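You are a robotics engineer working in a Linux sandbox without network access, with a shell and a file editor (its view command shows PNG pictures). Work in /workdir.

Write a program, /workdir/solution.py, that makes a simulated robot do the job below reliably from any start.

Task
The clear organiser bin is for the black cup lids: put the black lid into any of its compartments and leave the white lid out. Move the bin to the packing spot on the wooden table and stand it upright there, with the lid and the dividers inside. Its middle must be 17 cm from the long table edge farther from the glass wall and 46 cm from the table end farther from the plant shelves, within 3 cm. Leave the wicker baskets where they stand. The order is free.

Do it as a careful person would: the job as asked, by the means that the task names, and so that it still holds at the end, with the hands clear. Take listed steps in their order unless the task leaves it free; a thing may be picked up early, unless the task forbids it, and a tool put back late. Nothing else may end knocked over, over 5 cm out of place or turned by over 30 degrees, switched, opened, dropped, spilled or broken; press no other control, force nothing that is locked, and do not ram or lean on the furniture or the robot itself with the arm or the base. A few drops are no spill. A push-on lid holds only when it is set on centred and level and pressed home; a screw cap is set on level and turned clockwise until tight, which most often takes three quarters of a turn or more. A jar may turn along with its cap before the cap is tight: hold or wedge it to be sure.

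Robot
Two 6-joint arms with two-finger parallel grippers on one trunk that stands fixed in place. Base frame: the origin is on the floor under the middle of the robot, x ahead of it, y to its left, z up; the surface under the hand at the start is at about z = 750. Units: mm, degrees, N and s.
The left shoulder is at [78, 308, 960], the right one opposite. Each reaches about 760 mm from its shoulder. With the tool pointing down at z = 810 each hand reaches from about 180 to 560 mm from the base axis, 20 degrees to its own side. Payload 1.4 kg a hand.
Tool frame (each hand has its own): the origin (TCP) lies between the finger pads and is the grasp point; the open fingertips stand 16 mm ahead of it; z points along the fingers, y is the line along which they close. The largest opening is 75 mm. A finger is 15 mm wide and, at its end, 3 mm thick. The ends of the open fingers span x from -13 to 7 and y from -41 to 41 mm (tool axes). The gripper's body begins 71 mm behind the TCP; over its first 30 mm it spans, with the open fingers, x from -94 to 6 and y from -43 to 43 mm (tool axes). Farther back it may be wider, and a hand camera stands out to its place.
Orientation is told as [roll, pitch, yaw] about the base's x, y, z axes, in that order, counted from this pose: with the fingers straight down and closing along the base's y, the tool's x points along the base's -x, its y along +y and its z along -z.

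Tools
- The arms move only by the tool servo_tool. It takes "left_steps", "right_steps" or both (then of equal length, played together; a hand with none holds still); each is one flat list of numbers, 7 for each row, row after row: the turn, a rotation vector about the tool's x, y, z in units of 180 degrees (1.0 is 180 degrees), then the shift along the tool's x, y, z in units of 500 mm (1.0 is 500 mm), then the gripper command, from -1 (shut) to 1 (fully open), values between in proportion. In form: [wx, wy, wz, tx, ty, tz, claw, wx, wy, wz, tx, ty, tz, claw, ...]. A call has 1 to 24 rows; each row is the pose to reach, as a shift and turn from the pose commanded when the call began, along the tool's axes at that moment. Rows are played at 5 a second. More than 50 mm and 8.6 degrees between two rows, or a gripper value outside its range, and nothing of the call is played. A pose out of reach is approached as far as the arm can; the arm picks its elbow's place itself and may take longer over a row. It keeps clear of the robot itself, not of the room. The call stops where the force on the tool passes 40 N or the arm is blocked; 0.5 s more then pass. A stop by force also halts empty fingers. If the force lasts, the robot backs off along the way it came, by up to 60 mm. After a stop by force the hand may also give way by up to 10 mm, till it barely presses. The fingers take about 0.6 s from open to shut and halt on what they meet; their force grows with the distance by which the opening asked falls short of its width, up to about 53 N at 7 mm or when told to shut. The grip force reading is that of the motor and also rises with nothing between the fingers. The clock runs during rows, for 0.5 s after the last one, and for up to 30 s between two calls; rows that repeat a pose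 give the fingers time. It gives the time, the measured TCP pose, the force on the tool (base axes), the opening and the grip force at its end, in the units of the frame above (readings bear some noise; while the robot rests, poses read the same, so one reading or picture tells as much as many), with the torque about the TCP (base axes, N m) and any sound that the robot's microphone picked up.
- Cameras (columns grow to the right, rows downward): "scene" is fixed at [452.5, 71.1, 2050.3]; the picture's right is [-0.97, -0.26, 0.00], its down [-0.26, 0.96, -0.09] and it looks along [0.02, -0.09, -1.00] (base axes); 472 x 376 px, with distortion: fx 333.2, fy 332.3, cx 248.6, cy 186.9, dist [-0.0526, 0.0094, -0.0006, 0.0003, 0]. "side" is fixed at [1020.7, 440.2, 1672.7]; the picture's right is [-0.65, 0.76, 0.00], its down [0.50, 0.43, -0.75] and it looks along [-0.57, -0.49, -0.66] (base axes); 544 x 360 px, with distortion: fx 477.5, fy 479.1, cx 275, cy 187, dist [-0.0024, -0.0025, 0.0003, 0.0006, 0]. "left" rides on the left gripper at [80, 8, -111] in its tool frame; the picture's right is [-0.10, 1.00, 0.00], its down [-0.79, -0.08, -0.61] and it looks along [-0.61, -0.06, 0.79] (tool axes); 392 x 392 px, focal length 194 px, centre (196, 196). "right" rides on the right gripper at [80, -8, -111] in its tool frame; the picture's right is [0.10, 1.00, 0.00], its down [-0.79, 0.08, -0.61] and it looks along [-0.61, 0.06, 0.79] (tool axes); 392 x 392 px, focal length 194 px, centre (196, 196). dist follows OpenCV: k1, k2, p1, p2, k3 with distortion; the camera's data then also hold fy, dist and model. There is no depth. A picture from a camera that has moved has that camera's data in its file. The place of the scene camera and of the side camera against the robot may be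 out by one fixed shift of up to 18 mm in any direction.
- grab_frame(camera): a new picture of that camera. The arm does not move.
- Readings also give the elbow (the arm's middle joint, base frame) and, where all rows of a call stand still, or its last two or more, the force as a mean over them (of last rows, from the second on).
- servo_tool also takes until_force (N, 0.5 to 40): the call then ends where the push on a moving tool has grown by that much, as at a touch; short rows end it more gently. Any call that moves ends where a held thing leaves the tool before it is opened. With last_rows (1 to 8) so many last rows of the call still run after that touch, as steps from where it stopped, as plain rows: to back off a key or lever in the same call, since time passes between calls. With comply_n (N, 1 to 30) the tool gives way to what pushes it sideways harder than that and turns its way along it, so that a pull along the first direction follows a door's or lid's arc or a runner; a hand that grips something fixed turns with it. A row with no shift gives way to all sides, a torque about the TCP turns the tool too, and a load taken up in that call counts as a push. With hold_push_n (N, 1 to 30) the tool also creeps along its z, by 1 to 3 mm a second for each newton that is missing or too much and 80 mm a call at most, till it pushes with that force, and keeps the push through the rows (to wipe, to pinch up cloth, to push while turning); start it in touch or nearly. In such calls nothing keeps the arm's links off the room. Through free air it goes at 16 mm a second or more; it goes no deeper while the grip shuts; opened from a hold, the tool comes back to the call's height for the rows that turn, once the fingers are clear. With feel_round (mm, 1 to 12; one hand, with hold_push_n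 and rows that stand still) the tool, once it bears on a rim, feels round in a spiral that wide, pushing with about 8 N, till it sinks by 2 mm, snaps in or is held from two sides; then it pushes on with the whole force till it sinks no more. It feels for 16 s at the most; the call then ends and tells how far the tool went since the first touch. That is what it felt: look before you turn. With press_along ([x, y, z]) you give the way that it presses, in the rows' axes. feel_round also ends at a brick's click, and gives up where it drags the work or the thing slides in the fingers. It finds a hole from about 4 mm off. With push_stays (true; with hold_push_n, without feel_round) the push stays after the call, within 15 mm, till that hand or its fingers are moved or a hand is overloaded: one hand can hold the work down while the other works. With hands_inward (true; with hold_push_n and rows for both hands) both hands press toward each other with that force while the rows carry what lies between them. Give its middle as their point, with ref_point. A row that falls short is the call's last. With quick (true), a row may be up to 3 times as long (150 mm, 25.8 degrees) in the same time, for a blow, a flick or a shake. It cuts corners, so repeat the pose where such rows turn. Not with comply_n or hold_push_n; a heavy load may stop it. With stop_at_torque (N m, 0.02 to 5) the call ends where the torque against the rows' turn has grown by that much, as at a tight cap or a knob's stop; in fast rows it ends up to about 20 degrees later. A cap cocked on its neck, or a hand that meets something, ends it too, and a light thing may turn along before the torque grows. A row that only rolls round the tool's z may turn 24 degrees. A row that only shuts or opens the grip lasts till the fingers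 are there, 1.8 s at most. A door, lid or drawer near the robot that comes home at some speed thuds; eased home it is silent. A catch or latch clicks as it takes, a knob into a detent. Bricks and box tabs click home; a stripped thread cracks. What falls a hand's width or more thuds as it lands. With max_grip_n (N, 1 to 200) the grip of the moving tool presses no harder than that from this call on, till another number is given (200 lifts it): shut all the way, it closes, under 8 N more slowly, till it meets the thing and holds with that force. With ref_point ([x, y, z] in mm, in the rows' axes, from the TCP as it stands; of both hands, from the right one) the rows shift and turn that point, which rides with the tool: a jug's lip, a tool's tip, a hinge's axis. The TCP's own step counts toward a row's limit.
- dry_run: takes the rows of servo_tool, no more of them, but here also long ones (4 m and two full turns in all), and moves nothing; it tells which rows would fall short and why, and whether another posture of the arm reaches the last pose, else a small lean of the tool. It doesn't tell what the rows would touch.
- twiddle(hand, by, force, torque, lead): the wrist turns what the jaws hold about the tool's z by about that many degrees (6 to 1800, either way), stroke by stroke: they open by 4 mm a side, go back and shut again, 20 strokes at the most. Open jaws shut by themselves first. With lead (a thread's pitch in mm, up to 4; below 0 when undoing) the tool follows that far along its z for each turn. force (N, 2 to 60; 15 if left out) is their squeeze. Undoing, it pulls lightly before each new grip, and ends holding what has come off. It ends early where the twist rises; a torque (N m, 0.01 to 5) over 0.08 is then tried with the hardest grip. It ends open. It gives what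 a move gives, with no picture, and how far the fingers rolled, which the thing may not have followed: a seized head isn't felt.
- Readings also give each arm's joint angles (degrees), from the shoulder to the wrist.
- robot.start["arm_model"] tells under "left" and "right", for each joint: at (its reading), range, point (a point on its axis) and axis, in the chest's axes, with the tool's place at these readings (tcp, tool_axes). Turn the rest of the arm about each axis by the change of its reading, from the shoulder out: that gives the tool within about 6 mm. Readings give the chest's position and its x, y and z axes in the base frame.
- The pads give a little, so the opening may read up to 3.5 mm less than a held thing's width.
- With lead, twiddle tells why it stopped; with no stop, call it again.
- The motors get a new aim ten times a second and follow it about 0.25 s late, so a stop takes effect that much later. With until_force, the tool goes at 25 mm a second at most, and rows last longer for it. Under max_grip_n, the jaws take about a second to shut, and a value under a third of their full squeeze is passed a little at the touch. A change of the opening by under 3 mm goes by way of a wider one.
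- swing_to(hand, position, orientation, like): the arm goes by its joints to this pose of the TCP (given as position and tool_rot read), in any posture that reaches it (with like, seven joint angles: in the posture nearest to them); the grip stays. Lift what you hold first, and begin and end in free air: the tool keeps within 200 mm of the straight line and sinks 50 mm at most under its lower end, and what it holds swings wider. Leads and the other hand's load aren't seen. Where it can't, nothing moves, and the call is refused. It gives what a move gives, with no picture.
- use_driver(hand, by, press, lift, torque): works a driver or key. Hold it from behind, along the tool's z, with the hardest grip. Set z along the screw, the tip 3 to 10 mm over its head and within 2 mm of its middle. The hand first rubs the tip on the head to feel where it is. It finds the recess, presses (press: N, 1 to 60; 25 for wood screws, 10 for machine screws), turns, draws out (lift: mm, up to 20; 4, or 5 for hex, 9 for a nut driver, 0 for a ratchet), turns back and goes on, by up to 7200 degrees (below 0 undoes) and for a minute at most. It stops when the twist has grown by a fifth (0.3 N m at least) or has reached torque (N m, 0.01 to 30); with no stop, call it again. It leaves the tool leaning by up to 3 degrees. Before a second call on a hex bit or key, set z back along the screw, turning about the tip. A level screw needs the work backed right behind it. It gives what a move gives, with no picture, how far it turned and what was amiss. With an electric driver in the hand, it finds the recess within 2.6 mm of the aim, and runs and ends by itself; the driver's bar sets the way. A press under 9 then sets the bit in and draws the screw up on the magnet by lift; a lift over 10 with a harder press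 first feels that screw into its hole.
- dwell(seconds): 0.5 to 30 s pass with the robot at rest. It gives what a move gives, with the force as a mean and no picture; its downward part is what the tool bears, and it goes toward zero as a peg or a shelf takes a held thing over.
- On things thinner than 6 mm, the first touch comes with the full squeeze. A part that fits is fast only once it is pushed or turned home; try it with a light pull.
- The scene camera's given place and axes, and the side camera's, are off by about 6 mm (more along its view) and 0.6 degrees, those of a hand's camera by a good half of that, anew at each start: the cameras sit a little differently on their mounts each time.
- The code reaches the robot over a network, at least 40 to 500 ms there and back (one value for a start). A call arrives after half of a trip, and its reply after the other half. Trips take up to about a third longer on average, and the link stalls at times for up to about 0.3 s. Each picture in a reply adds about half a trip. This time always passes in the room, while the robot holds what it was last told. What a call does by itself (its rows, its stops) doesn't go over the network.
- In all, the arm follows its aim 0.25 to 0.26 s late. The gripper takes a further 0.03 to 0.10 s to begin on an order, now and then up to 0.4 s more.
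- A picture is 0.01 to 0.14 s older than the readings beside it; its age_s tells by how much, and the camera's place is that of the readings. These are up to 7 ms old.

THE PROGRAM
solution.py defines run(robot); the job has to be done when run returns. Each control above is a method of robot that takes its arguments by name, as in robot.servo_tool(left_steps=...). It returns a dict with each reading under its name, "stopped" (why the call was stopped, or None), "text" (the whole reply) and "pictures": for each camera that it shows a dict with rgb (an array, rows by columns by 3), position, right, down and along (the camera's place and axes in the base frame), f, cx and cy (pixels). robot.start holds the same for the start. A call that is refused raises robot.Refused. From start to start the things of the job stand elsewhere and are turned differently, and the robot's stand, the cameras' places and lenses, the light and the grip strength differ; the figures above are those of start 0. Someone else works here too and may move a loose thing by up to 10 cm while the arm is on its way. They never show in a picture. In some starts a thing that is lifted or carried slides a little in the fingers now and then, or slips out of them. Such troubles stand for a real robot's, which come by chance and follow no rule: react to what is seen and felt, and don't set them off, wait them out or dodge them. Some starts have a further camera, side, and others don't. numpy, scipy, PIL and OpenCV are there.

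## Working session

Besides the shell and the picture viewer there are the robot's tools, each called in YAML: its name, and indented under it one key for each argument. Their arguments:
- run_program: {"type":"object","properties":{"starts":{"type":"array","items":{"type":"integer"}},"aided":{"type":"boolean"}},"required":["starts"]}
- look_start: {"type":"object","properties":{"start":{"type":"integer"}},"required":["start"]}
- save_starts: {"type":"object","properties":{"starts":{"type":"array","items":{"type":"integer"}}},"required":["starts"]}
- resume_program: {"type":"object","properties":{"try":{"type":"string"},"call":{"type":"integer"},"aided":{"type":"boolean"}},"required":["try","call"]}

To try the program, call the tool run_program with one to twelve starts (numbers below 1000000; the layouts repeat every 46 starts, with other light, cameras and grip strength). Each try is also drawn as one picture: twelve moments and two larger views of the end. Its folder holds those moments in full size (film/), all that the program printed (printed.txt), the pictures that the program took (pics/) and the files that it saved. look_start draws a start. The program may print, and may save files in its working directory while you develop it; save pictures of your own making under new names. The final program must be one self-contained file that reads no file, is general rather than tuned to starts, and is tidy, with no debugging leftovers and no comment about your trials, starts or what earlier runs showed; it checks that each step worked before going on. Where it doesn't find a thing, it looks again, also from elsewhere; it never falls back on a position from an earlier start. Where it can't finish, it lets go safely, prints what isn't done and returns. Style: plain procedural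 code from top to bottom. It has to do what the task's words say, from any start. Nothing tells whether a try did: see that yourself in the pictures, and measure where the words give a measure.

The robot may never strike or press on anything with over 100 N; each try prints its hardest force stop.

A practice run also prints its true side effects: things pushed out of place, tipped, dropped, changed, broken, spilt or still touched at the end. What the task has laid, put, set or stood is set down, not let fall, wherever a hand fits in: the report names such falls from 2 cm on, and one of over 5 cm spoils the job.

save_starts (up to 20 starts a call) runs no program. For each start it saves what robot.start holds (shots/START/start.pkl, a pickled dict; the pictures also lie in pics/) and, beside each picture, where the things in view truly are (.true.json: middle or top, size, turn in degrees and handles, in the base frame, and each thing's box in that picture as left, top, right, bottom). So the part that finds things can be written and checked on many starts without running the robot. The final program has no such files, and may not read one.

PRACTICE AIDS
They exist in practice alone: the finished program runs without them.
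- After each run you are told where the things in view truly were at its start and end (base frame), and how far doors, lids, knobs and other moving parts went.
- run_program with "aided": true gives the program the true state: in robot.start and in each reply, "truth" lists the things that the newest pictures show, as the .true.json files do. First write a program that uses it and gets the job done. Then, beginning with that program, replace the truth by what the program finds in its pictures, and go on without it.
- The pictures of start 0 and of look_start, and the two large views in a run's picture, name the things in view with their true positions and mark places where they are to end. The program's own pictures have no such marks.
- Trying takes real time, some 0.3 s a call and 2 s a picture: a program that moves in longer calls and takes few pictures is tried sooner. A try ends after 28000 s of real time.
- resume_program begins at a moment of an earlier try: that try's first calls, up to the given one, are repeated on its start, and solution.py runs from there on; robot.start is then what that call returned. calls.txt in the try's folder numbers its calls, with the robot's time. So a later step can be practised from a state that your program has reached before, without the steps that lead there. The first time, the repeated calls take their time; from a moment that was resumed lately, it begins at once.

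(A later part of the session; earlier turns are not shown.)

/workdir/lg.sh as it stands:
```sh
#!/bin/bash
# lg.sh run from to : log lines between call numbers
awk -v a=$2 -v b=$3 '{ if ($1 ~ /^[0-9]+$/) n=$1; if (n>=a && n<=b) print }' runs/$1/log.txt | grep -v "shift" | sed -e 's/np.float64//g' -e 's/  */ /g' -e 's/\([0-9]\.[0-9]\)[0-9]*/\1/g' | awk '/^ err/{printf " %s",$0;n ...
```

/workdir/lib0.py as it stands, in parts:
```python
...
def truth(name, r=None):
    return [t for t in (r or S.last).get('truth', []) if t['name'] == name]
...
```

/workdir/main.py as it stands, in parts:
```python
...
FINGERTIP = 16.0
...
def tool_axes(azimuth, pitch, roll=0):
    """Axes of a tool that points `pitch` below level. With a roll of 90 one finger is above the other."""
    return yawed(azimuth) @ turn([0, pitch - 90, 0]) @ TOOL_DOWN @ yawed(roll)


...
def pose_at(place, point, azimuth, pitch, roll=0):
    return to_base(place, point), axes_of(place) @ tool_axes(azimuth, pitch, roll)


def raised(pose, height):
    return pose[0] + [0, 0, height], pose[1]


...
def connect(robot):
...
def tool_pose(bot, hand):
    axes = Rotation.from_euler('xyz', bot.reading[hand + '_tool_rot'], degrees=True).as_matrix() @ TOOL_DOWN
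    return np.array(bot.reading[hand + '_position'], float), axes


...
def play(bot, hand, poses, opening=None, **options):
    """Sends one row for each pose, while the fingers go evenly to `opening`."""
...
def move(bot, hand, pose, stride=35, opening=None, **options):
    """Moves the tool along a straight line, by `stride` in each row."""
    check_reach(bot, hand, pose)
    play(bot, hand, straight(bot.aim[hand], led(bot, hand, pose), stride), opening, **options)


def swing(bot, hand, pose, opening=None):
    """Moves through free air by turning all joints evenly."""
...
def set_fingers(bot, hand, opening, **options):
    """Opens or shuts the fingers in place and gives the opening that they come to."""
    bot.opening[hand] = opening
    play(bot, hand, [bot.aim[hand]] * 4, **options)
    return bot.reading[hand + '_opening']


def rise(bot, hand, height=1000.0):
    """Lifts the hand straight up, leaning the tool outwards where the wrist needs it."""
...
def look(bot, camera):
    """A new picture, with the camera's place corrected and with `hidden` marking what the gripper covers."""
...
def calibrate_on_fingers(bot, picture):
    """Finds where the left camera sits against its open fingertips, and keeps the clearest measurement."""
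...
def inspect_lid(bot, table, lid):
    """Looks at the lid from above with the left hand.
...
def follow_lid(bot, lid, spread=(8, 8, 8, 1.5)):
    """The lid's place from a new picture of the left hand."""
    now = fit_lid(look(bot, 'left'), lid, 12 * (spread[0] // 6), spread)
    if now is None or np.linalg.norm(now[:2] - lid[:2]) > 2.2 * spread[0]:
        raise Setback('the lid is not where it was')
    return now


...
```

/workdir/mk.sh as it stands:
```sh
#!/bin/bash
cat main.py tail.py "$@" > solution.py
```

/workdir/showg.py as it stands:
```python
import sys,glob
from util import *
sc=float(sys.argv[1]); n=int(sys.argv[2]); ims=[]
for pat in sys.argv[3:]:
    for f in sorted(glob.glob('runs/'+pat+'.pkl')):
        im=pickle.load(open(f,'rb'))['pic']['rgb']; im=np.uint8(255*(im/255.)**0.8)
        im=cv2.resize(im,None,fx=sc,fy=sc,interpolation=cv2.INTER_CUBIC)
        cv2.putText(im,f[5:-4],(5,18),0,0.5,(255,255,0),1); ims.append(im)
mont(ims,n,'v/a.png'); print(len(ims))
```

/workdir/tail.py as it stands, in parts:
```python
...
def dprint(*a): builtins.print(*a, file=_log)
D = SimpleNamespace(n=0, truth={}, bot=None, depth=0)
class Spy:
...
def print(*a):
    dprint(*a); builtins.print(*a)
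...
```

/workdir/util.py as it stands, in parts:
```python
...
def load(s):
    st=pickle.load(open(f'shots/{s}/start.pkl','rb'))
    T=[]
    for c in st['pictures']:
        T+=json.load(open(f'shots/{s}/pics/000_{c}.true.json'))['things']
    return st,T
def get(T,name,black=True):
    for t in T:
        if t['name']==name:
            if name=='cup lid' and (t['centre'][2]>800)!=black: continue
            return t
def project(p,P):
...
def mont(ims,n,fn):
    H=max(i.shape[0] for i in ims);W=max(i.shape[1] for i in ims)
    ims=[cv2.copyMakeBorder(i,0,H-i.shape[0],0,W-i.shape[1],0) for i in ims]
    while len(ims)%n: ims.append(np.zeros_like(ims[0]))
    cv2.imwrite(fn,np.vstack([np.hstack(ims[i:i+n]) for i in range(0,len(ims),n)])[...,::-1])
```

```bash
cd /workdir && for f in e1 e2 e3 e4 e5; do echo "=== $f"; head -60 $f.py | cut -c1-200; done | head -230; ls runs | head -20
```

```text
=== e1

def run(robot):
    bot = connect(Spy(robot))
    for h in SIDES: rise(bot, h)
    park(bot, 'right')
    L = np.array([430., 70, 930]); ax = tool_axes(-45, 15, -32)
    swing(bot, 'left', (L + [0, 0, 60], ax), 18)
    move(bot, 'left', (L, ax))
    mid = L + ax @ [-35, 0, -35]
    m = bot.mount['right']
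    for view_az, view_pitch, dist in ((45, 50, 230), (45, 62, 240), (65, 55, 240), (45, 50, 200)):
        R = tool_axes(view_az, view_pitch, 0)
        d = R @ (m['along'] - 0.35 * m['down']); d /= np.linalg.norm(d)
        p = mid - dist * d - R @ m['position']
        dprint(p, solve_arm(bot, 'right', (p, R)))
        if reachable(bot, 'right', [(p, R)]):
            swing(bot, 'right', (p + [-10, -10, 10], R)); move(bot, 'right', (p, R)); look(bot, 'right')
    look(bot, 'left')
=== e2
def black(r):
    return [t for t in truth('cup lid', r) if abs(t['centre'][1] - 331) > 3 or t['centre'][2] > 765][0]
def look(x0):
    r = grab('left'); o = fit_lid(r['pictures']['left'], x0)
    try: t = black(r); print('   lid', np.round(o[0], 1), o[1:3], 'true', t['centre'], t['tilt'])
    except IndexError: print('   lid', np.round(o[0], 1), o[1:3])
    return o[0]
def exact(h, p, R, **kw):
    move(h, p, R, say=False, **kw); move(h, p, R, **kw)
def run(robot):
    init(robot)
    move('left', [384, 457, 960], tool(0, 80))
    L = np.array([524, 266, 850, 0, 0.])
    for pitch, hh, off, push, F in [(60, 9.5, 24, 6, 10), (60, 2, 34, 8, 10), (80, 9.5, 24, 6, 10), (40, 6, 30, 8, 10)]:
        print('TRIAL', pitch, hh, off, push, F)
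        R = tool(0, pitch)
        low = R @ [6, 0, 16]; far = R @ [-4, 0, 16]
        def at(L, off, hh): return np.array([L[0] - off - far[0], L[1], L[2] + hh - low[2]])
        move('left', at(L, off + 10, hh + 45), R, grip=1)
        t = black(grab('side'))['centre']
        L = look([t[0] + 4, t[1] - 4, t[2] - 12, 0, 0])
        exact('left', at(L, off + 8, hh + 15), R)
        L = look(L)
        exact('left', at(L, off + 4, hh), R, speed=8)
        exact('left', at(L, off - push, hh), R, speed=4)
        look(L)
        p, Rc = pose('left')
        move('left', p, Rc, grip=-1, hold=5, max_grip_n=F)
        look(L)
        move('left', p + [0, 0, 30], Rc, speed=10)
        look(L + [0, 0, 30, 0, 0]); print(black(grab('side')))
        move('left', p + [0, 0, 2], Rc, speed=10)
        move('left', pose('left')[0], Rc, grip=1, hold=3)
        move('left', p + [-10, 0, 40], Rc)
=== e3
def run(robot):
    init(robot); rng = np.random.default_rng(1); log = []
    for h, sgn in (('left', 1), ('right', -1)):
        m = robot.start['arm_model'][h]
        C = list(pose(h)); qc = np.array(m['at'])[J]
        def goq(q, hold=0):
            nonlocal qc
            n = int(max(1, np.ceil(np.abs(q - qc).max() / 4))); flat = []
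            for k in list(range(1, n + 1)) + [n] * hold:
                p, R = fk(m, qc + (q - qc) * k / n)[:2]
                flat += [*(Rot.from_matrix(C[1].T @ R).as_rotvec() / np.pi), *(C[1].T @ (p - C[0]) / 500), 1]
            r = robot.servo_tool(**{h + '_steps': [float(x) for x in flat]}); C[:] = p, R; qc = q.copy()
            log.append((h, q.copy(), np.array(r[h + '_joint angles'])[J], p, R, r))
            if r['stopped']: print(r['stopped'])
        for p, R in [([330, sgn * 330, 960], tool(0, 60)), ([420, sgn * 280, 1000], tool(0, 25, 90)), ([480, sgn * 200, 1030], tool(-15 * sgn, 55, 60))]:
            q0, e, mg = ik(m, np.array(p, float), R, qc); print(e, mg)
            goq(q0)
            for i in range(16):
                goq(q0 + rng.normal(0, 1, 6) * [1, 1, 1, 1.5, 2, 2] * (1.5 if i < 9 else 0.6), hold=3 * (i % 4 == 3))
            r = robot.dwell(seconds=3); log.append((h, qc.copy(), np.array(r[h + '_joint angles'])[J], C[0], C[1], r))
    pickle.dump((robot.start['arm_model'], log), open('log.pkl', 'wb'))
=== e4
def black():
    ts = [t for t in truth('cup lid') if np.linalg.norm(np.array(t['centre']) - S.white) > 3]
    return ts[0] if ts else None
def look(x0):
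    p = grab('left'); x, g, s = fit_lid(p, x0, hand_mask(p, *pose('left'), S.r['left_opening']))
    t = black(); print('   lid', x.round(1), g.sum(), s.sum(), 'true', t and (t['centre'], t['tilt']))
    return x
def run(robot):
    init(robot); S.last = robot.start; h = 'left'
    lids = [np.array(t['centre']) for t in truth('cup lid')]
    S.white = min(lids, key=lambda c: c[2]); c = max(lids, key=lambda c: c[2])
    B = np.array(truth('clear organiser bin')[0]['centre'])
    x, g, s = fit_fingers(robot.start['pictures'][h], *pose(h), 1); S.shift[h] = x; print(x, g.mean())
    pitch, pp = {550: (25, 60), 538: (35, 75), 555: (48, 68)}[int(B[0])]
    print('PITCH', pitch, pp)
    p, R = pose('right'); move('right', [300, -400, 1000], tool(-15, 80))
    L = np.array([c[0], c[1], 853, 0, 0.])
    def at(L, r, dz=0, w=22):
        R = turn([L[3], L[4], 0]); T = tool(0, pitch, 90); z = T[:, 2]; n = np.cross(z, [0, 1, 0])
        tip = np.array([-46.7 + r, 0, -max(r, 0) * np.tan(np.radians(pitch)) + dz])
        return L[:3] + R @ (tip - 16 * z + w / 2 * n + 1 * T[:, 0]), R @ T
    p, R = at(L, -35, 20)
    move(h, pose(h)[0] + [0, 0, 40], pose(h)[1])
    move(h, p + [0, 0, 30], R, grip=0.5)
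    move(h, p, R)
    L = look(L)
    exact(h, *at(L, -8, -5), speed=15)
    L = look(L)
    exact(h, *at(L, 13), speed=6)
    look(L); grab('side')
    grip(h, 0, hold=5, max_grip_n=20)
    look(L); grab('side')
    p, R = pose(h)
    move(h, p + [-5, 0, 50], R, speed=10)
    grab(h); grab('side'); print(black())
    T = tool(0, pp, 90); z = T[:, 2]
    foot = np.array([B[0] - 5 - 118 + 94 * np.cos(np.radians(pp)) + 35, B[1] + 120, 754])
    p = foot - 94 * z
    move(h, pose(h)[0] + [0, 0, 80], pose(h)[1])
    move(h, p + [-20, 0, 180], tool(-15, min(pp, 60), 90))
    grab(h); grab('side'); print(black())
    move(h, p + [0, 0, 110], T)
    exact(h, p + [0, 0, 20], T, speed=15)
    grab(h); grab('side'); print(black())
    exact(h, p + [0, 0, 5], T, speed=5)
    grab(h); grab('side'); print(black())
    grip(h, 36, hold=4)
    grab(h); grab('side'); print(black())
    move(h, pose(h)[0] - 30 * z, T, speed=6)
    grab(h); grab('side'); print(black())
    move(h, p + [-40, 0, 150], T)
    grab(h); grab('side'); print(black())
=== e5
def binpose():
    t = truth('clear organiser bin')[0]; return np.array(t['centre']), t['yaw'] + 90, t['tilt']
def run(robot):
    init(robot); S.last = robot.start
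    B, az, _ = binpose(); A = Rz(az); ex, ey = A[:, 0], A[:, 1]
    c = max([np.array(t['centre']) for t in truth('cup lid')], key=lambda c: c[2])
    o = c * [1, 1, 0] - 340 * ex - 880 * ey
    for h in ('left', 'right'):
        p, R = pose(h); move(h, [p[0], p[1], 1000], tool(0, 80))
    for h, s in (('left', 1), ('right', -1)):
        a = az + 75 * s
        travel(h, Rz(a) @ [300, 0, 1020] + [60, 300 * s, 0], tool(a, 75))
    grab('scene'); grab('side'); grab('left'); grab('right')
    h = 'right'
    by = (B - o) @ ey
    for x, y, z, pitch, g in ((60, by * .6, 1120, 65, -1), (60, by * .6, 1120, 65, 1), (100, by * .6, 1200, 55, 1)):
        travel(h, o + A @ [x, y, z], tool(az, pitch), g)
        grab(h)
    G = o + 170 * ex + 460 * ey; B0 = B * [1, 1, 0]
    best = []
    for roll in (90, -90):
        for off in (0, -110, 110):
            r = [ik(S.M[h], cc - 120 * ex + off * ey + [0, 0, z], tool(az, 84, roll), joints(h), 80) for cc in (B0, G) for z in (840, 930)]
            best.append((min(mg if e < 1 else -1 for q, e, mg in r) - abs(off) * .1, roll, off))
    print(best); _, roll, off = max(best); T = tool(az, 84, roll)
    w = B0 - 120 * ex + off * ey
    travel(h, w + [0, 0, 980], tool(az, 75, roll), 0.6); grab(h)
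    move(h, w + [0, 0, 920], T); grab(h)
    move(h, w + [0, 0, 838], T, speed=15); grab(h); grab('side'); print(binpose())
    grip(h, 0, hold=5, max_grip_n=200); grab(h); grab('side'); print(binpose())
    p, R = pose(h)
    for k in (.33, .66, 1):
        move(h, p + (G - B0) * k, R, speed=15); grab('scene'); print(binpose(), G)
    grab(h); grab('side')
    grip(h, 40); grab('side'); print(binpose())
    move(h, pose(h)[0] + [0, 0, 110], T); grab(h); print(binpose())
    travel(h, o + A @ [60, 300, 1120], tool(az, 65), 1); grab(h)
    a = az - 75
    travel(h, Rz(a) @ [300, 0, 1020] + [60, -300, 0], tool(a, 75))
    grab('scene'); print(binpose(), G)
002_start1
004_start0
005_start0
006_start2
006_start6
007_start13
007_start24
007_start7
008_start12
008_start3
008_start34
008_start9
009_start12
009_start29
009_start3
009_start9
010_start12
010_start29
010_start3
010_start9
```

```bash
cd /workdir && python - <<'E'
import pickle,glob,cv2,numpy as np
from util import *
ims=[]
for f in ['021_start0/g070','021_start0/g072','021_start0/g074','021_start12/g057','021_start12/g061','021_start12/g043']:
    fs=glob.glob('runs/'+f+'_left.pkl')
    if not fs: print('no',f); continue
    g=pickle.load(open(fs[0],'rb')); p=g['pic']; c=project(p,g['truth']['black']['centre']).astype(int)
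    im=p['rgb'][max(0,c[1]-75):c[1]+75,max(0,c[0]-75):c[0]+75]
    ims.append(cv2.resize(np.uint8(255*(im/255.)**0.5),None,fx=4,fy=4,interpolation=cv2.INTER_CUBIC))
mont(ims,3,'v/a.png')
st,T=load(0)
for t in T: print(t['name'],t['centre'],t.get('size'))
print(st['arm_model']['left']['range'])
E
```

```text
cup lid [520.0, 270.0, 863.0] [94.0, 93.0, 19.0]
clear organiser bin [548.0, -341.0, 838.0] [395.0, 250.0, 176.0]Traceback (most recent call last):
  File "<stdin>", line 12, in <module>
KeyError: 'centre'
```

View /workdir/v/a.png

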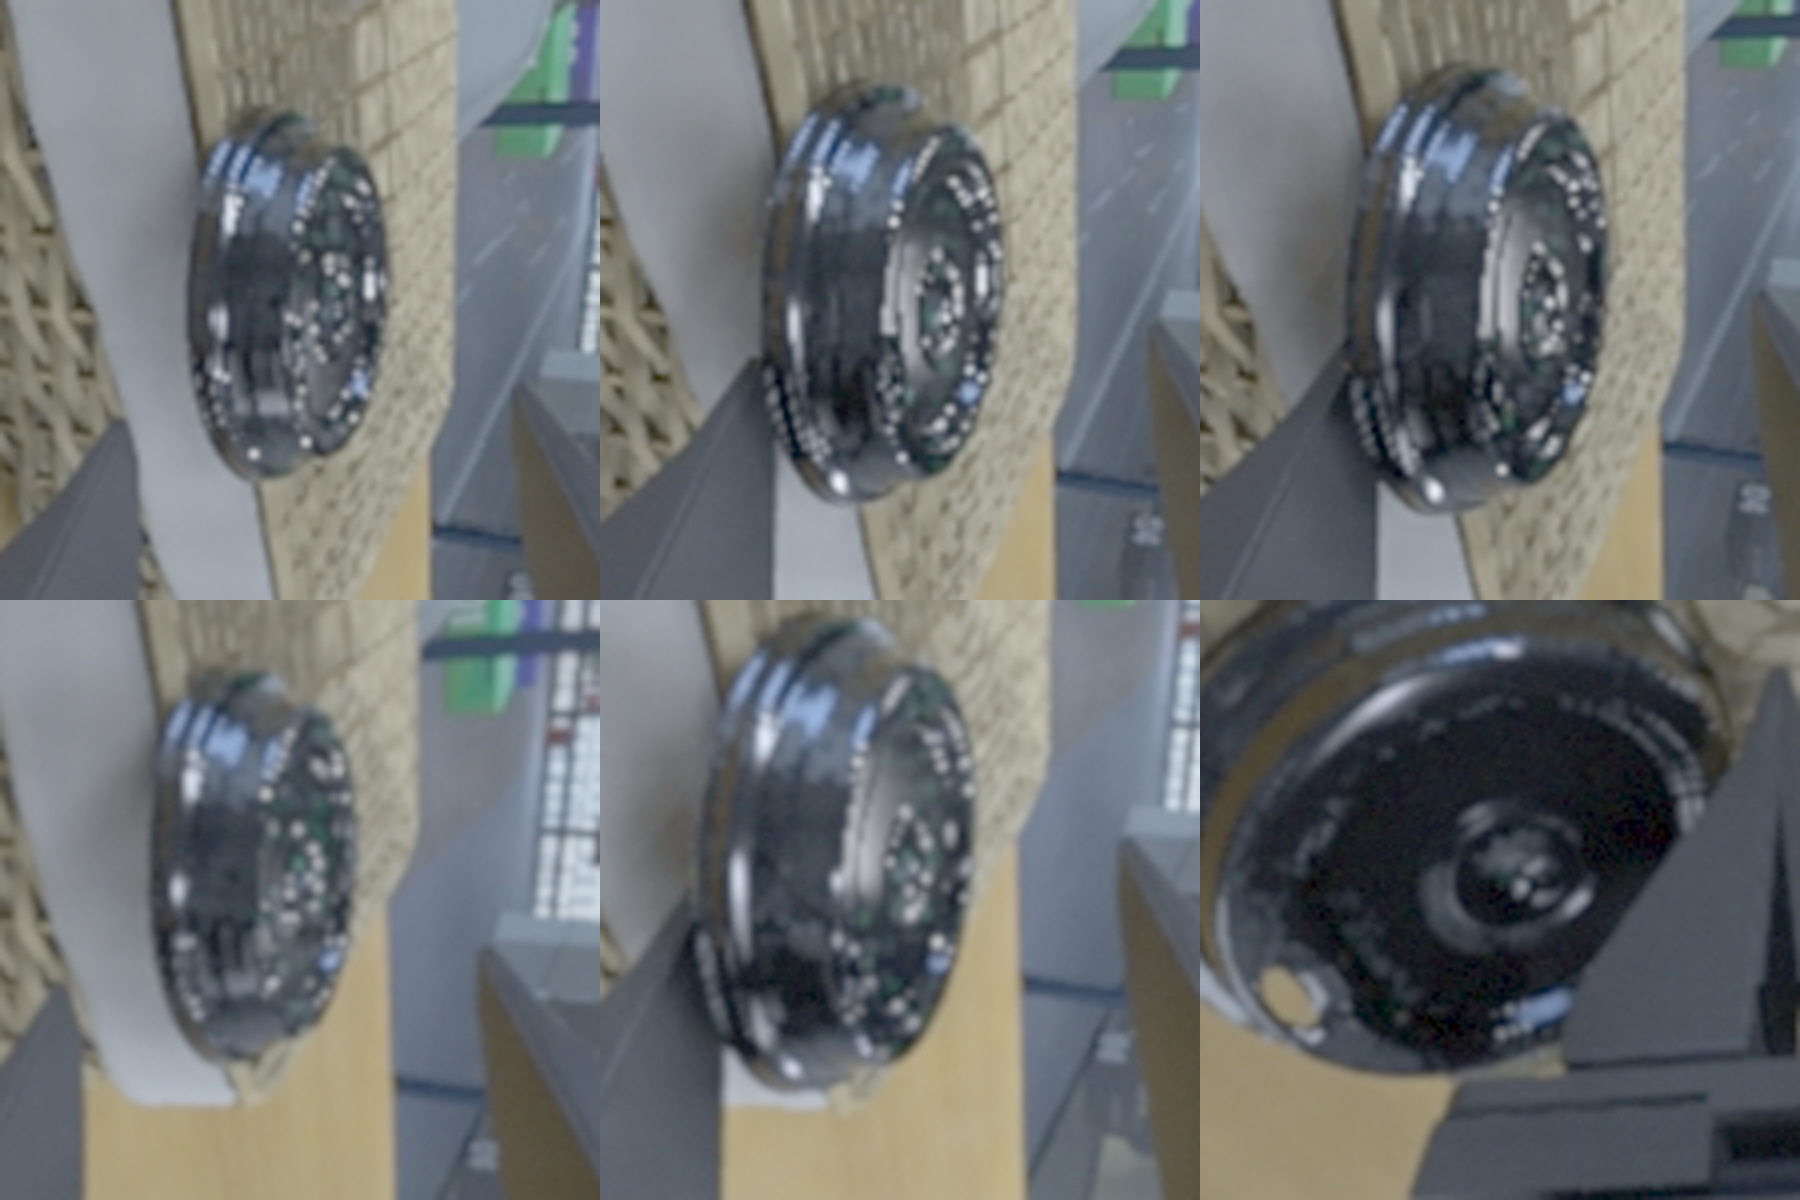

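```bash
cd /workdir && cat > x1.py <<'E'

def ring_pose(lid, pitch, opening, inner, height):
    """far finger's tip at (inner, height)"""
    axes = tool_axes(0, pitch, 90)
    p = np.radians(pitch); upwards = np.array([np.sin(p), 0, np.cos(p)])
    return pose_at(lid, np.array([inner, 0, height]) - FINGERTIP * axes[:, 2] - opening / 2 * upwards - 1.5 * axes[:, 0], 0, pitch, 90)
def run(robot):
    bot = connect(Spy(robot)); calibrate_on_fingers(bot, robot.start['pictures']['left'])
    rise(bot, 'left'); t = D.truth['black']
    table = np.array([180, -610, 750, 0, 0, 0.])
    lid = np.r_[t['centre'][:2], 853, 0, 0, 0]
    lid, _ = inspect_lid(bot, table, lid)
    for pitch, op, inner, push, F in [(75, 42, -14, 11, 10), (62, 36, -20, 12, 10), (82, 42, -14, 9, 25), (70, 70, 15, 11, 8)]:
        dprint('TRIAL', pitch, op, inner, push, F)
        try:
            swing(bot, 'left', ring_pose(lid, pitch, op, inner, 70), op)
            lid = follow_lid(bot, lid, (18, 18, 12, 2.5))
            move(bot, 'left', ring_pose(lid, pitch, op, inner, 30), 10)
            lid = follow_lid(bot, lid, (7, 7, 3, 1))
            for h in (22, 18, 15, push):
                move(bot, 'left', ring_pose(lid, pitch, op, inner, h), 3)
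            look(bot, 'left')
            p0 = bot.aim['left']
            for o in (op - 10, op - 20):
                play(bot, 'left', [ring_pose(lid, pitch, o + 5, inner - (op - o - 5) / 2, push), ring_pose(lid, pitch, o, inner - (op - o) / 2, push)], o, max_grip_n=F)
                look(bot, 'left')
            set_fingers(bot, 'left', 0, max_grip_n=F); look(bot, 'left')
            here = tool_pose(bot, 'left')
            move(bot, 'left', raised(here, 15), 5); look(bot, 'left')
            move(bot, 'left', raised(here, 2), 5)
        except Setback as s: dprint('setback', s)
        set_fingers(bot, 'left', 40)
        move(bot, 'left', raised(tool_pose(bot, 'left'), 50), 12); look(bot, 'left')
        t = D.truth['black']; lid = np.r_[t['centre'][:2], lid[2:]]
E
./mk.sh x1.py
```

```text
(no output)
```

run_program:
  starts: [0]
  aided: true

```text
start 0: the program ran to its end; ended at 90 s after 73 calls; force stops 0; side effects: none; picture: runs/022_start0/film.png
truly, at the start (base frame, mm): cup lid middle [520.0, 270.0, 863.0], turned -90.0 degrees; clear organiser bin middle [548.0, -341.0, 838.0], turned -90.0 degrees; wooden table top [620.0, 100.0, 750.0], turned -90.0 degrees; long divider middle [543.0, -341.0, 818.0], turned -90.0 degrees; short divider middle [546.0, -281.0, 818.0], turned 0.0 degrees; cup lid middle [370.0, 331.0, 759.0], turned -90.0 degrees; short divider middle [546.0, -401.0, 818.0], turned 0.0 degrees; large basket lid middle [600.0, 350.0, 849.0], turned -90.0 degrees; large lidded basket middle [600.0, 350.0, 797.0], turned -90.0 degrees
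truly, at the end (base frame, mm): cup lid middle [643.0, 313.0, 863.0], turned -108.0 degrees; clear organiser bin middle [548.0, -341.0, 838.0], turned -90.0 degrees; wooden table top [620.0, 100.0, 750.0], turned -90.0 degrees; large basket lid middle [603.0, 350.0, 849.0], turned -90.0 degrees; large lidded basket middle [600.0, 350.0, 797.0], turned -90.0 degrees; long divider middle [543.0, -341.0, 818.0], turned -90.0 degrees; short divider middle [546.0, -281.0, 818.0], turned 0.0 degrees; short divider middle [546.0, -401.0, 818.0], turned 0.0 degrees; cup lid middle [370.0, 331.0, 759.0], turned -90.0 degrees
```

```bash
cd /workdir && ./lg.sh 022_start0 0 100 | cut -c1-170; python showg.py 0.8 6 '022_start0/g0*left'
```

```text
 TRUE black [520.0, 270.0, 863.0] yaw -90.0 tilt 0 [853.0, 872.0]
 TRUE clear organiser bin [548.0, -341.0, 838.0] yaw -90.0 tilt 0 [750.0, 926.0]
 TRUE large basket lid [600.0, 350.0, 849.0] yaw -90.0 tilt 0 [845.0, 853.0]
 TRUE large lidded basket [600.0, 350.0, 797.0] yaw -90.0 tilt 0 [750.0, 845.0]
 2 2s move left 5 p [382.0, 455.2, 1001.3] F [-5.9, -2.9, -4.1] open 75.2 0.0 q [-23 29 63 87 90 -23]   err [-2.3 -1.5 1.3] [ 0. -0.2 0.1]
 4 6s swing left 14 p [440.3, 271.2, 988.6] F [2.3, -0.4, 2.9] open 75.2 0.0 q [ 14 0 110 41 97 -77]   err [ 0.3 1.2 -3. ] [-0.4 0.3 0.5]
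 5 find_lid [520. 266. 855. 0. 0. 0.]
 5 fit_lid [524.4 263.6 848. -0.2 1.5 0. ]
 5 find_cover_edge ((28.0), (4.3e-07))
TRIAL 75 42 -14 11 10
 6 9s swing left 4 p [487.5, 260.9, 930.0] F [-6.2, 1.2, -2.2] open 41.9 0.1 q [ 12 24 88 54 93 -78]   err [-0.6 -1.4 1. ] [ 0.2 -0.5 0.1]
 TRUE black [556.0, 305.0, 863.0] yaw -91.0 tilt 0 [853.0, 873.0]
 7 fit_lid [558.5 301.7 847.3 -0.1 2. 0. ]
setback the lid is not where it was
 8 11s set_fingers left 4 p [487.9, 260.8, 930.7] F [-5.5, 1.1, -1.2] open 39.9 0.0 q [ 12 24 88 54 93 -78] 
 9 13s move left 5 p [488.1, 260.6, 978.3] F [-2.3, -0.3, -2.6] open 39.9 0.0 q [ 12 24 77 66 93 -78]   err [ 0.2 -0.2 -2.4] [0.1 0.4 0. ]
 TRUE black [569.0, 317.0, 863.0] yaw -91.0 tilt 0 [853.0, 872.0]
TRIAL 62 36 -20 12 10
 11 15s swing left 4 p [528.2, 315.2, 918.9] F [8.3, -0.8, 1.0] open 36.1 0.1 q [ 4 23 97 35 92 -86]   err [ 0.6 -0.5 -5.9] [0.2 0.7 0.1]
 12 fit_lid [572.8 315.1 849.7 -0.3 0.8 0. ]
 13 18s move left 5 p [530.0, 313.0, 886.8] F [1.8, -0.3, 2.7] open 36.1 0.0 q [ 4 24 102 26 92 -86]   err [ 0.1 -0.8 0.8] [-0.1 -0. -0.1]
 14 fit_lid [572.6 314. 849. -0.4 0.7 0. ]
 15 20s move left 3 p [530.2, 313.4, 879.8] F [-0.1, 0.8, 2.1] open 36.1 0.0 q [ 4 25 103 24 92 -86]   err [0.7 0.7 2.6] [-0. -0. -0.]
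 16 21s move left 2 p [531.5, 312.7, 877.9] F [0.2, -0.2, 3.6] open 36.1 0.1 q [ 4 25 104 23 92 -86]   err [2. 0.1 4.7] [ 0.1 -0.4 -0.1]
 17 22s move left 2 p [533.1, 312.8, 877.5] F [0.9, -0.7, 2.2] open 36.1 0.2 q [ 4 25 104 22 92 -86]   err [3.7 0.2 7.3] [ 0.1 -1.1 -0.1]
 18 24s move left 2 p [535.9, 313.8, 877.4] F [2.1, -0.6, 5.2] open 36.1 0.3 q [ 4 25 104 21 92 -86]   err [ 6.5 1.2 10.2] [ 0.1 -1.9 0.1]
 TRUE black [575.0, 317.0, 863.0] yaw -91.0 tilt 0 [853.0, 872.0]
 20 25s run left 2 p [538.3, 313.1, 879.3] F [1.5, 0.0, 1.3] open 27.5 0.9 q [ 4 25 104 20 92 -86] 
 22 26s run left 2 p [540.4, 314.7, 882.1] F [2.4, -0.6, 1.4] open 15.5 0.3 q [ 4 25 104 20 92 -86] 
 TRUE black [580.0, 318.0, 863.0] yaw -89.0 tilt 0 [853.0, 872.0]
 24 29s set_fingers left 4 p [531.0, 313.8, 877.5] F [-2.4, 0.1, 0.7] open 0.0 29.0 q [ 4 25 105 22 92 -86] 
 TRUE black [589.0, 316.0, 863.0] yaw -94.0 tilt 0 [853.0, 872.0]
 26 31s move left 6 p [530.2, 314.5, 888.8] F [0.7, 0.2, -2.6] open 0.0 28.3 q [ 4 24 103 25 92 -86]   err [-0.8 0.7 -3.7] [0. 0.5 0. ]
 28 33s move left 5 p [531.4, 314.0, 882.3] F [0.7, -0.1, 2.7] open 0.0 28.9 q [ 4 24 105 22 92 -86]   err [0.4 0.2 2.8] [-0.1 -0.4 0. ]
 29 35s set_fingers left 4 p [530.9, 313.4, 878.9] F [-2.3, 0.1, 1.0] open 39.9 0.0 q [ 4 25 105 22 92 -86] 
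 30 37s move left 5 p [529.4, 313.3, 924.5] F [-1.2, 0.5, -2.6] open 39.9 0.0 q [ 4 21 98 33 92 -86]   err [-1.5 -0.1 -4.4] [ 0.1 0.6 -0.1]
TRIAL 82 42 -14 9 25
 32 40s swing left 4 p [551.5, 314.2, 935.7] F [-7.1, 0.0, -2.5] open 42.1 0.0 q [ 4 46 51 75 90 -86]   err [-1.5 -0.8 3.4] [-0.1 -0.5 0. ]
 33 fit_lid [590.3 314.7 848.2 -0.3 1.2 0. ]
 34 42s move left 5 p [554.3, 312.5, 894.4] F [3.6, -0.1, 2.2] open 42.1 0.0 q [ 4 47 58 68 90 -86]   err [ 0.2 -0.9 2.5] [-0. -0.2 -0.2]
 35 fit_lid [589.9 314.1 849.2 -0.3 1.2 0. ]
 36 44s move left 3 p [553.8, 312.9, 886.9] F [1.4, -1.4, 0.8] open 42.1 0.0 q [ 4 47 60 66 90 -86]   err [0.2 0.2 2. ] [-0.1 -0.1 0.1]
 37 46s move left 1 p [554.7, 314.0, 885.1] F [8.7, -1.0, 3.9] open 42.1 0.1 q [ 4 47 60 66 90 -86]   err [1.2 1.3 4.2] [-0. -0.3 0.2]
 38 47s move left 2 p [555.0, 312.5, 884.4] F [6.1, 0.0, 5.1] open 42.0 0.1 q [ 4 47 61 65 90 -86]   err [ 1.6 -0.2 6.5] [ 0.1 -0.7 -0. ]
 39 48s move left 3 p [556.8, 314.1, 883.5] F [5.8, -0.6, 5.2] open 42.0 0.1 q [ 4 46 62 63 91 -86]   err [ 3.5 1.4 11.6] [ 0.4 -1.6 0.1]
 TRUE black [592.0, 317.0, 863.0] yaw -94.0 tilt 0 [853.0, 872.0]
 41 50s run left 2 p [558.9, 314.1, 884.7] F [-1.2, -0.6, 1.1] open 32.0 0.8 q [ 4 46 62 63 91 -86] 
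 TRUE black [589.0, 317.0, 863.0] yaw -94.0 tilt 0 [853.0, 872.0]
 43 51s run left 2 p [560.5, 314.3, 885.2] F [-0.2, -0.6, 1.3] open 22.2 0.4 q [ 4 46 62 62 91 -86] 
 TRUE black [591.0, 317.0, 863.0] yaw -95.0 tilt 0 [853.0, 872.0]
 45 54s set_fingers left 4 p [560.8, 313.9, 886.7] F [2.4, 0.0, 3.9] open 0.0 12.9 q [ 4 46 62 62 91 -86] 
 TRUE black [599.0, 313.0, 863.0] yaw -103.0 tilt 0 [853.0, 872.0]
 47 56s move left 7 p [559.6, 313.6, 898.8] F [1.1, -0.3, -1.9] open 0.0 12.6 q [ 4 46 59 66 91 -86]   err [-1.2 -0.3 -2.9] [-0. 0.6 0. ]
 49 58s move left 4 p [560.3, 314.4, 887.5] F [7.0, -0.9, 3.7] open 0.0 12.7 q [ 4 46 61 63 91 -86]   err [-0.5 0.5 -1.2] [-0. 0.3 0. ]
 50 61s set_fingers left 4 p [560.1, 313.5, 887.7] F [0.2, 0.5, -0.2] open 40.2 0.1 q [ 4 46 61 63 91 -86] 
 51 62s move left 4 p [559.9, 312.5, 938.8] F [-8.6, 1.5, -2.7] open 40.2 0.1 q [ 4 47 49 75 91 -86]   err [-0.2 -1. 1.1] [-0. -0.1 -0.2]
TRIAL 70 70 15 11 8
 53 64s swing left 3 p [576.2, 313.0, 916.3] F [2.7, 0.5, 0.5] open 69.9 0.0 q [ 4 40 67 55 91 -86]   err [-0.9 1.1 -6.4] [-0.1 0.9 0.1]
 54 fit_lid [601.5 311.9 849.9 -0.4 1. 0. ]
 55 68s move left 5 p [578.4, 310.2, 886.3] F [-4.5, 1.5, 0.7] open 69.9 0.0 q [ 4 41 74 46 91 -86]   err [-0.4 -0.4 2.9] [-0. -0.3 -0.1]
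 56 fit_lid [601. 311.2 849.6 -0.5 0.9 0. ]
 57 70s move left 3 p [578.5, 310.9, 880.4] F [1.8, 0.2, 3.9] open 69.9 0.2 q [ 4 41 75 45 91 -86]   err [0.4 0.9 5.3] [ 0.1 -0.3 -0.1]
 58 71s move left 2 p [578.5, 311.1, 880.2] F [5.9, -0.1, 7.3] open 69.9 0.0 q [ 4 41 75 45 91 -86]   err [0.5 1.2 9.1] [ 0.5 -0.5 -0.1]
 59 72s move left 2 p [578.5, 311.4, 880.0] F [4.6, -1.1, 7.5] open 69.8 0.0 q [ 4 41 75 44 92 -86]   err [ 0.5 1.5 11.9] [ 0.5 -0.5 0.3]
 60 73s move left 2 p [578.4, 311.6, 879.8] F [3.3, -2.4, 8.6] open 69.9 0.1 q [ 4 41 76 44 92 -86]   err [ 0.5 1.7 15.7] [ 0.6 -0.8 0.2]
 62 75s run left 2 p [580.1, 312.0, 879.2] F [4.8, -0.5, 4.0] open 59.2 0.1 q [ 4 40 76 43 91 -86] 
 TRUE black [602.0, 314.0, 863.0] yaw -103.0 tilt 0 [853.0, 872.0]
 TRUE large basket lid [602.0, 350.0, 849.0] yaw -90.0 tilt 0 [845.0, 853.0]
 64 77s run left 2 p [579.7, 311.1, 878.3] F [-8.1, 0.7, 2.0] open 50.3 0.5 q [ 4 41 76 43 92 -86] 
 TRUE black [605.0, 313.0, 863.0] yaw -103.0 tilt 0 [853.0, 872.0]
 66 82s set_fingers left 4 p [581.1, 310.1, 877.3] F [-1.9, -0.8, 1.6] open 0.3 40.4 q [ 4 41 76 43 91 -86] 
 TRUE black [633.0, 313.0, 863.0] yaw -109.0 tilt 0 [853.0, 872.0]
 68 84s move left 7 p [579.8, 309.8, 888.5] F [7.6, -1.3, -0.8] open 0.3 41.0 q [ 4 40 74 46 91 -86]   err [-1.3 -0.3 -3.8] [-0. 0.6 -0. ]
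 70 86s move left 5 p [580.6, 309.5, 879.7] F [-4.6, 0.2, -0.3] open 0.3 40.8 q [ 4 40 76 43 91 -86]   err [-0.5 -0.6 0.4] [-0.1 -0. -0. ]
 71 88s set_fingers left 4 p [580.6, 309.3, 878.7] F [-3.9, -0.2, 0.4] open 40.1 0.0 q [ 4 41 76 43 91 -86] 
 72 90s move left 5 p [579.8, 309.2, 922.9] F [0.1, -0.4, -2.7] open 40.1 0.0 q [ 4 39 68 53 91 -86]   err [-0.8 -0.1 -5.8] [ 0. 0.6 -0. ]
 TRUE black [643.0, 313.0, 863.0] yaw -108.0 tilt 0 [853.0, 872.0]

27
```

View /workdir/v/a.png

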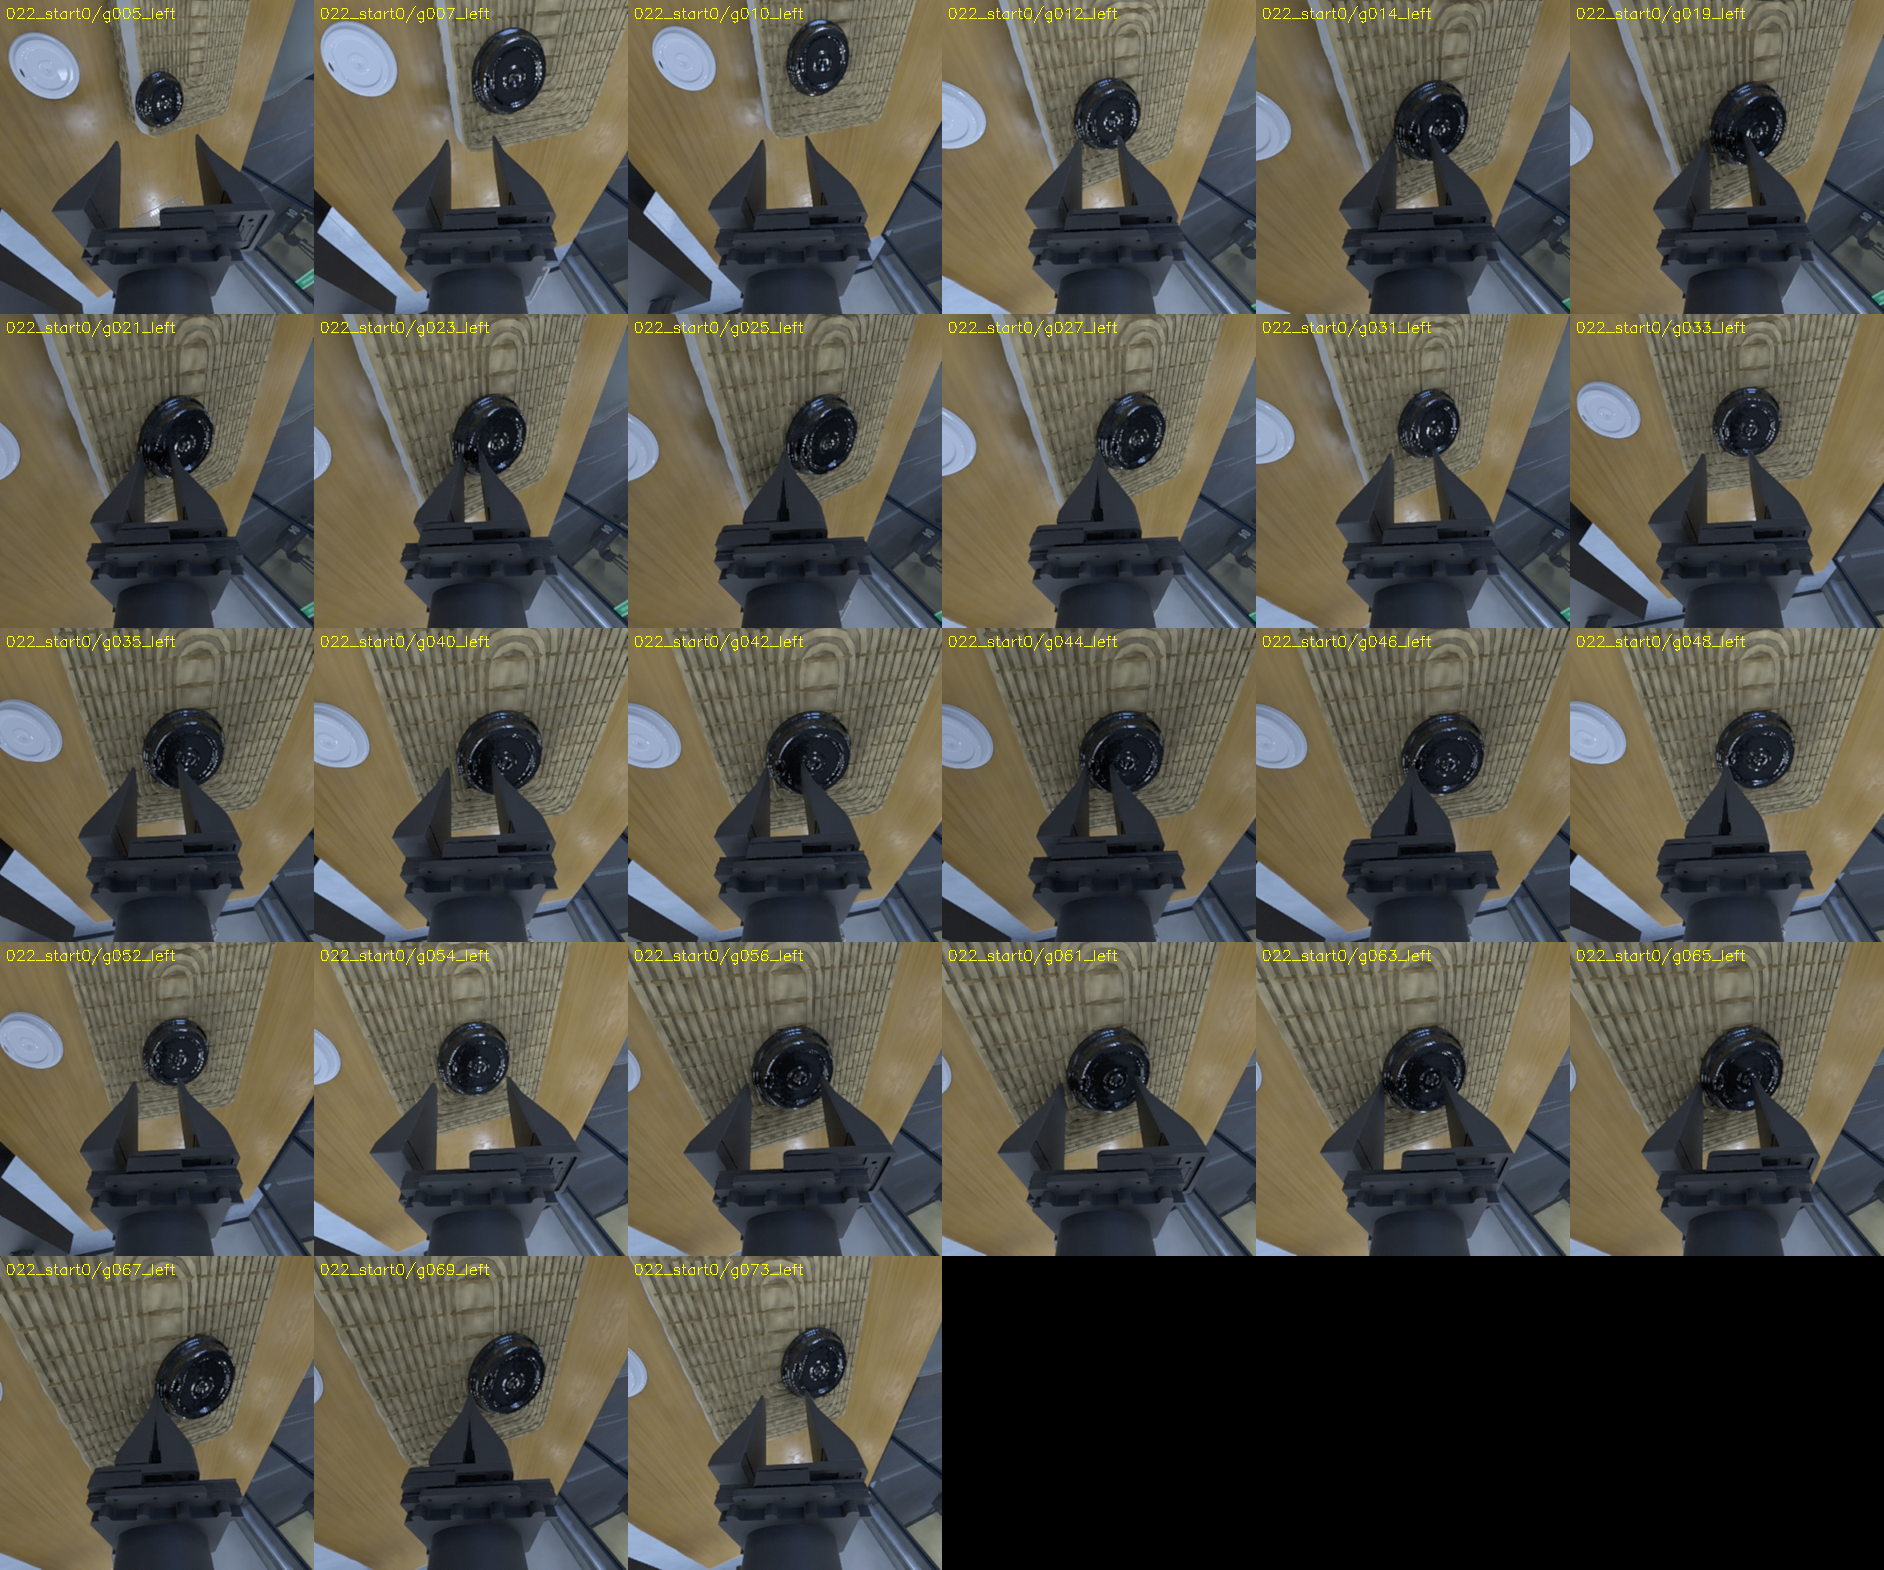

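```bash
cd /workdir && ./lg.sh 021_start29 68 110 | cut -c1-200; python - <<'E'
import pickle
st=pickle.load(open('/workdir/shots/0/start.pkl','rb'))
print(st['arm_model']['left']['range'])
E
grep -n "" runs/021_start29/calls.txt | sed -n 78,90p
```

```text
 69 96s move left 3 p [146.2, 547.7, 1018.2] F [-1.8, 0.6, -3.7] open 17.9 28.9 q [-40 -36 142 29 130 -57]   err [ 1.6 0.4 -1.8] [-0.1 0. -0.1]
 TRUE black [173.0, 576.0, 993.0] yaw -37.0 tilt 35 [947.0, 1038.0]
 70 lid_in_hand namespace(sag=(0.0), offset=-25, depth=(9.0), width=17.9)
 71 choose_compartment (124, 0)
 72 100s swing left 12 p [262.5, 278.0, 1018.7] F [0.8, -1.2, 1.3] open 17.9 29.0 q [ 38 -33 128 62 119 -42]   err [-0.2 1.2 -0.6] [ 0.4 -0.1 0.3]
 TRUE black [287.0, 263.0, 986.0] yaw -101.0 tilt 55 [927.0, 1046.0]
 73 fit_bin [348.4 153.4 752.3 0.7 -0.2 15.4]
 73 lid_in_hand namespace(sag=(0.0), offset=-24, depth=(9.0), width=17.9)
 74 103s move left 3 p [240.6, 274.2, 976.5] F [3.3, -1.1, 3.9] open 17.9 29.5 q [ 44 -38 139 59 121 -36]   err [ 0.1 -0.4 0.5] [-0.4 0.3 -0. ]
 TRUE black [265.0, 260.0, 944.0] yaw -102.0 tilt 55 [885.0, 1004.0]
 75 fit_bin [347.6 150.9 753.1 0.6 -0.4 15.2]
 75 lid_in_hand namespace(sag=(0.0), offset=-24, depth=(9.0), width=17.9)
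 76 105s move left 4 p [239.0, 273.2, 912.0] F [0.4, 0.2, 2.5] open 17.9 29.3 q [ 45 -36 153 43 121 -35]   err [-0.6 -0.3 0.9] [-0.2 0.2 0.1]
 TRUE black [264.0, 259.0, 880.0] yaw -102.0 tilt 55 [820.0, 939.0]
 77 fit_bin [346.9 150.8 752.7 0.7 -0.3 15.6]
 77 lid_in_hand namespace(sag=(0.0), offset=-24, depth=(9.0), width=17.9)
 78 106s move left 3 p [237.7, 273.1, 865.2] F [0.2, 2.3, -0.5] open 17.9 28.8 q [ 46 -29 162 29 121 -34]   err [-1.2 0.1 -1. ] [-0. 0.5 0. ]
 TRUE black [263.0, 259.0, 833.0] yaw -101.0 tilt 56 [773.0, 892.0]
 79 lid_in_hand namespace(sag=(0.0), offset=-27, depth=(9.0), width=17.9)
 80 108s move left 2 p [238.6, 275.9, 846.8] F [-2.1, -1.5, 1.5] open 17.9 29.3 q [ 45 -26 165 21 121 -36]   err [ 0.4 -0.3 0.6] [0.1 0.1 0. ]
 81 109s move left 4 p [240.2, 276.8, 829.5] F [-0.6, 0.0, 6.7] open 18.1 28.9 q [ 45 -20 168 12 122 -36]   err [1.9 0.4 2.3] [ 0.5 -0.6 0.1]
 82 112s set_fingers left 4 p [240.5, 277.1, 829.9] F [0.1, -0.8, -0.7] open 29.7 0.0 q [ 45 -20 168 12 122 -36] 
 83 114s lay_lid_down left 14 p [228.2, 272.7, 829.5] F [1.9, 0.4, -1.5] open 29.7 0.0 q [ 46 -22 167 18 119 -33] 
Setback: the left hand stopped: out of reach
 85 116s move left 7 p [228.3, 272.2, 1001.2] F [1.3, 2.9, -3.1] open 29.7 0.0 q [ 46 -37 132 68 119 -33]   err [ 0.1 -0.5 1.2] [-0.6 -0.2 -0. ]
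 86 123s swing left 24 p [-4.6, 571.0, 1019.5] F [0.5, -3.2, -2.4] open 69.8 0.1 q [-101 -2 97 70 94 -4] 
 87 124s swing left 3 p [-89.6, 557.2, 1020.4] F [0.2, -1.0, -2.8] open 74.6 0.0 q [-120 2 92 71 91 0]   err [ 0.5 -2.4 0.4] [-0.5 0.4 -0.2]
 88 swing_to left [ 0.4 -2.1 0.3]
 TRUE black [257.0, 260.0, 763.0] yaw -116.0 tilt 0 [754.0, 773.0]
 89 fit_bin [372.5 154. 751.5 -0. 0. 16.5]
 89 find_lid [281.1 264.5 750. 0. 0. 45. ]
Done: the bin stands on its spot with the black lid in it.

[[-148.0, 173.0], [-88.0, 118.0], [0.0, 0.0], [2.0, 175.0], [-88.0, 88.0], [2.0, 178.0], [-118.0, 118.0]]
78:78 106.4 s servo_tool
79:79 106.6 s grab_frame
80:80 107.8 s servo_tool
81:81 109.4 s servo_tool
82:82 111.5 s servo_tool
83:83 114.1 s servo_tool
84:84 114.3 s dry_run
85:85 116.5 s servo_tool
86:86 122.9 s servo_tool
87:87 124.2 s servo_tool
88:88 125.2 s swing_to
89:89 125.3 s grab_frame
```

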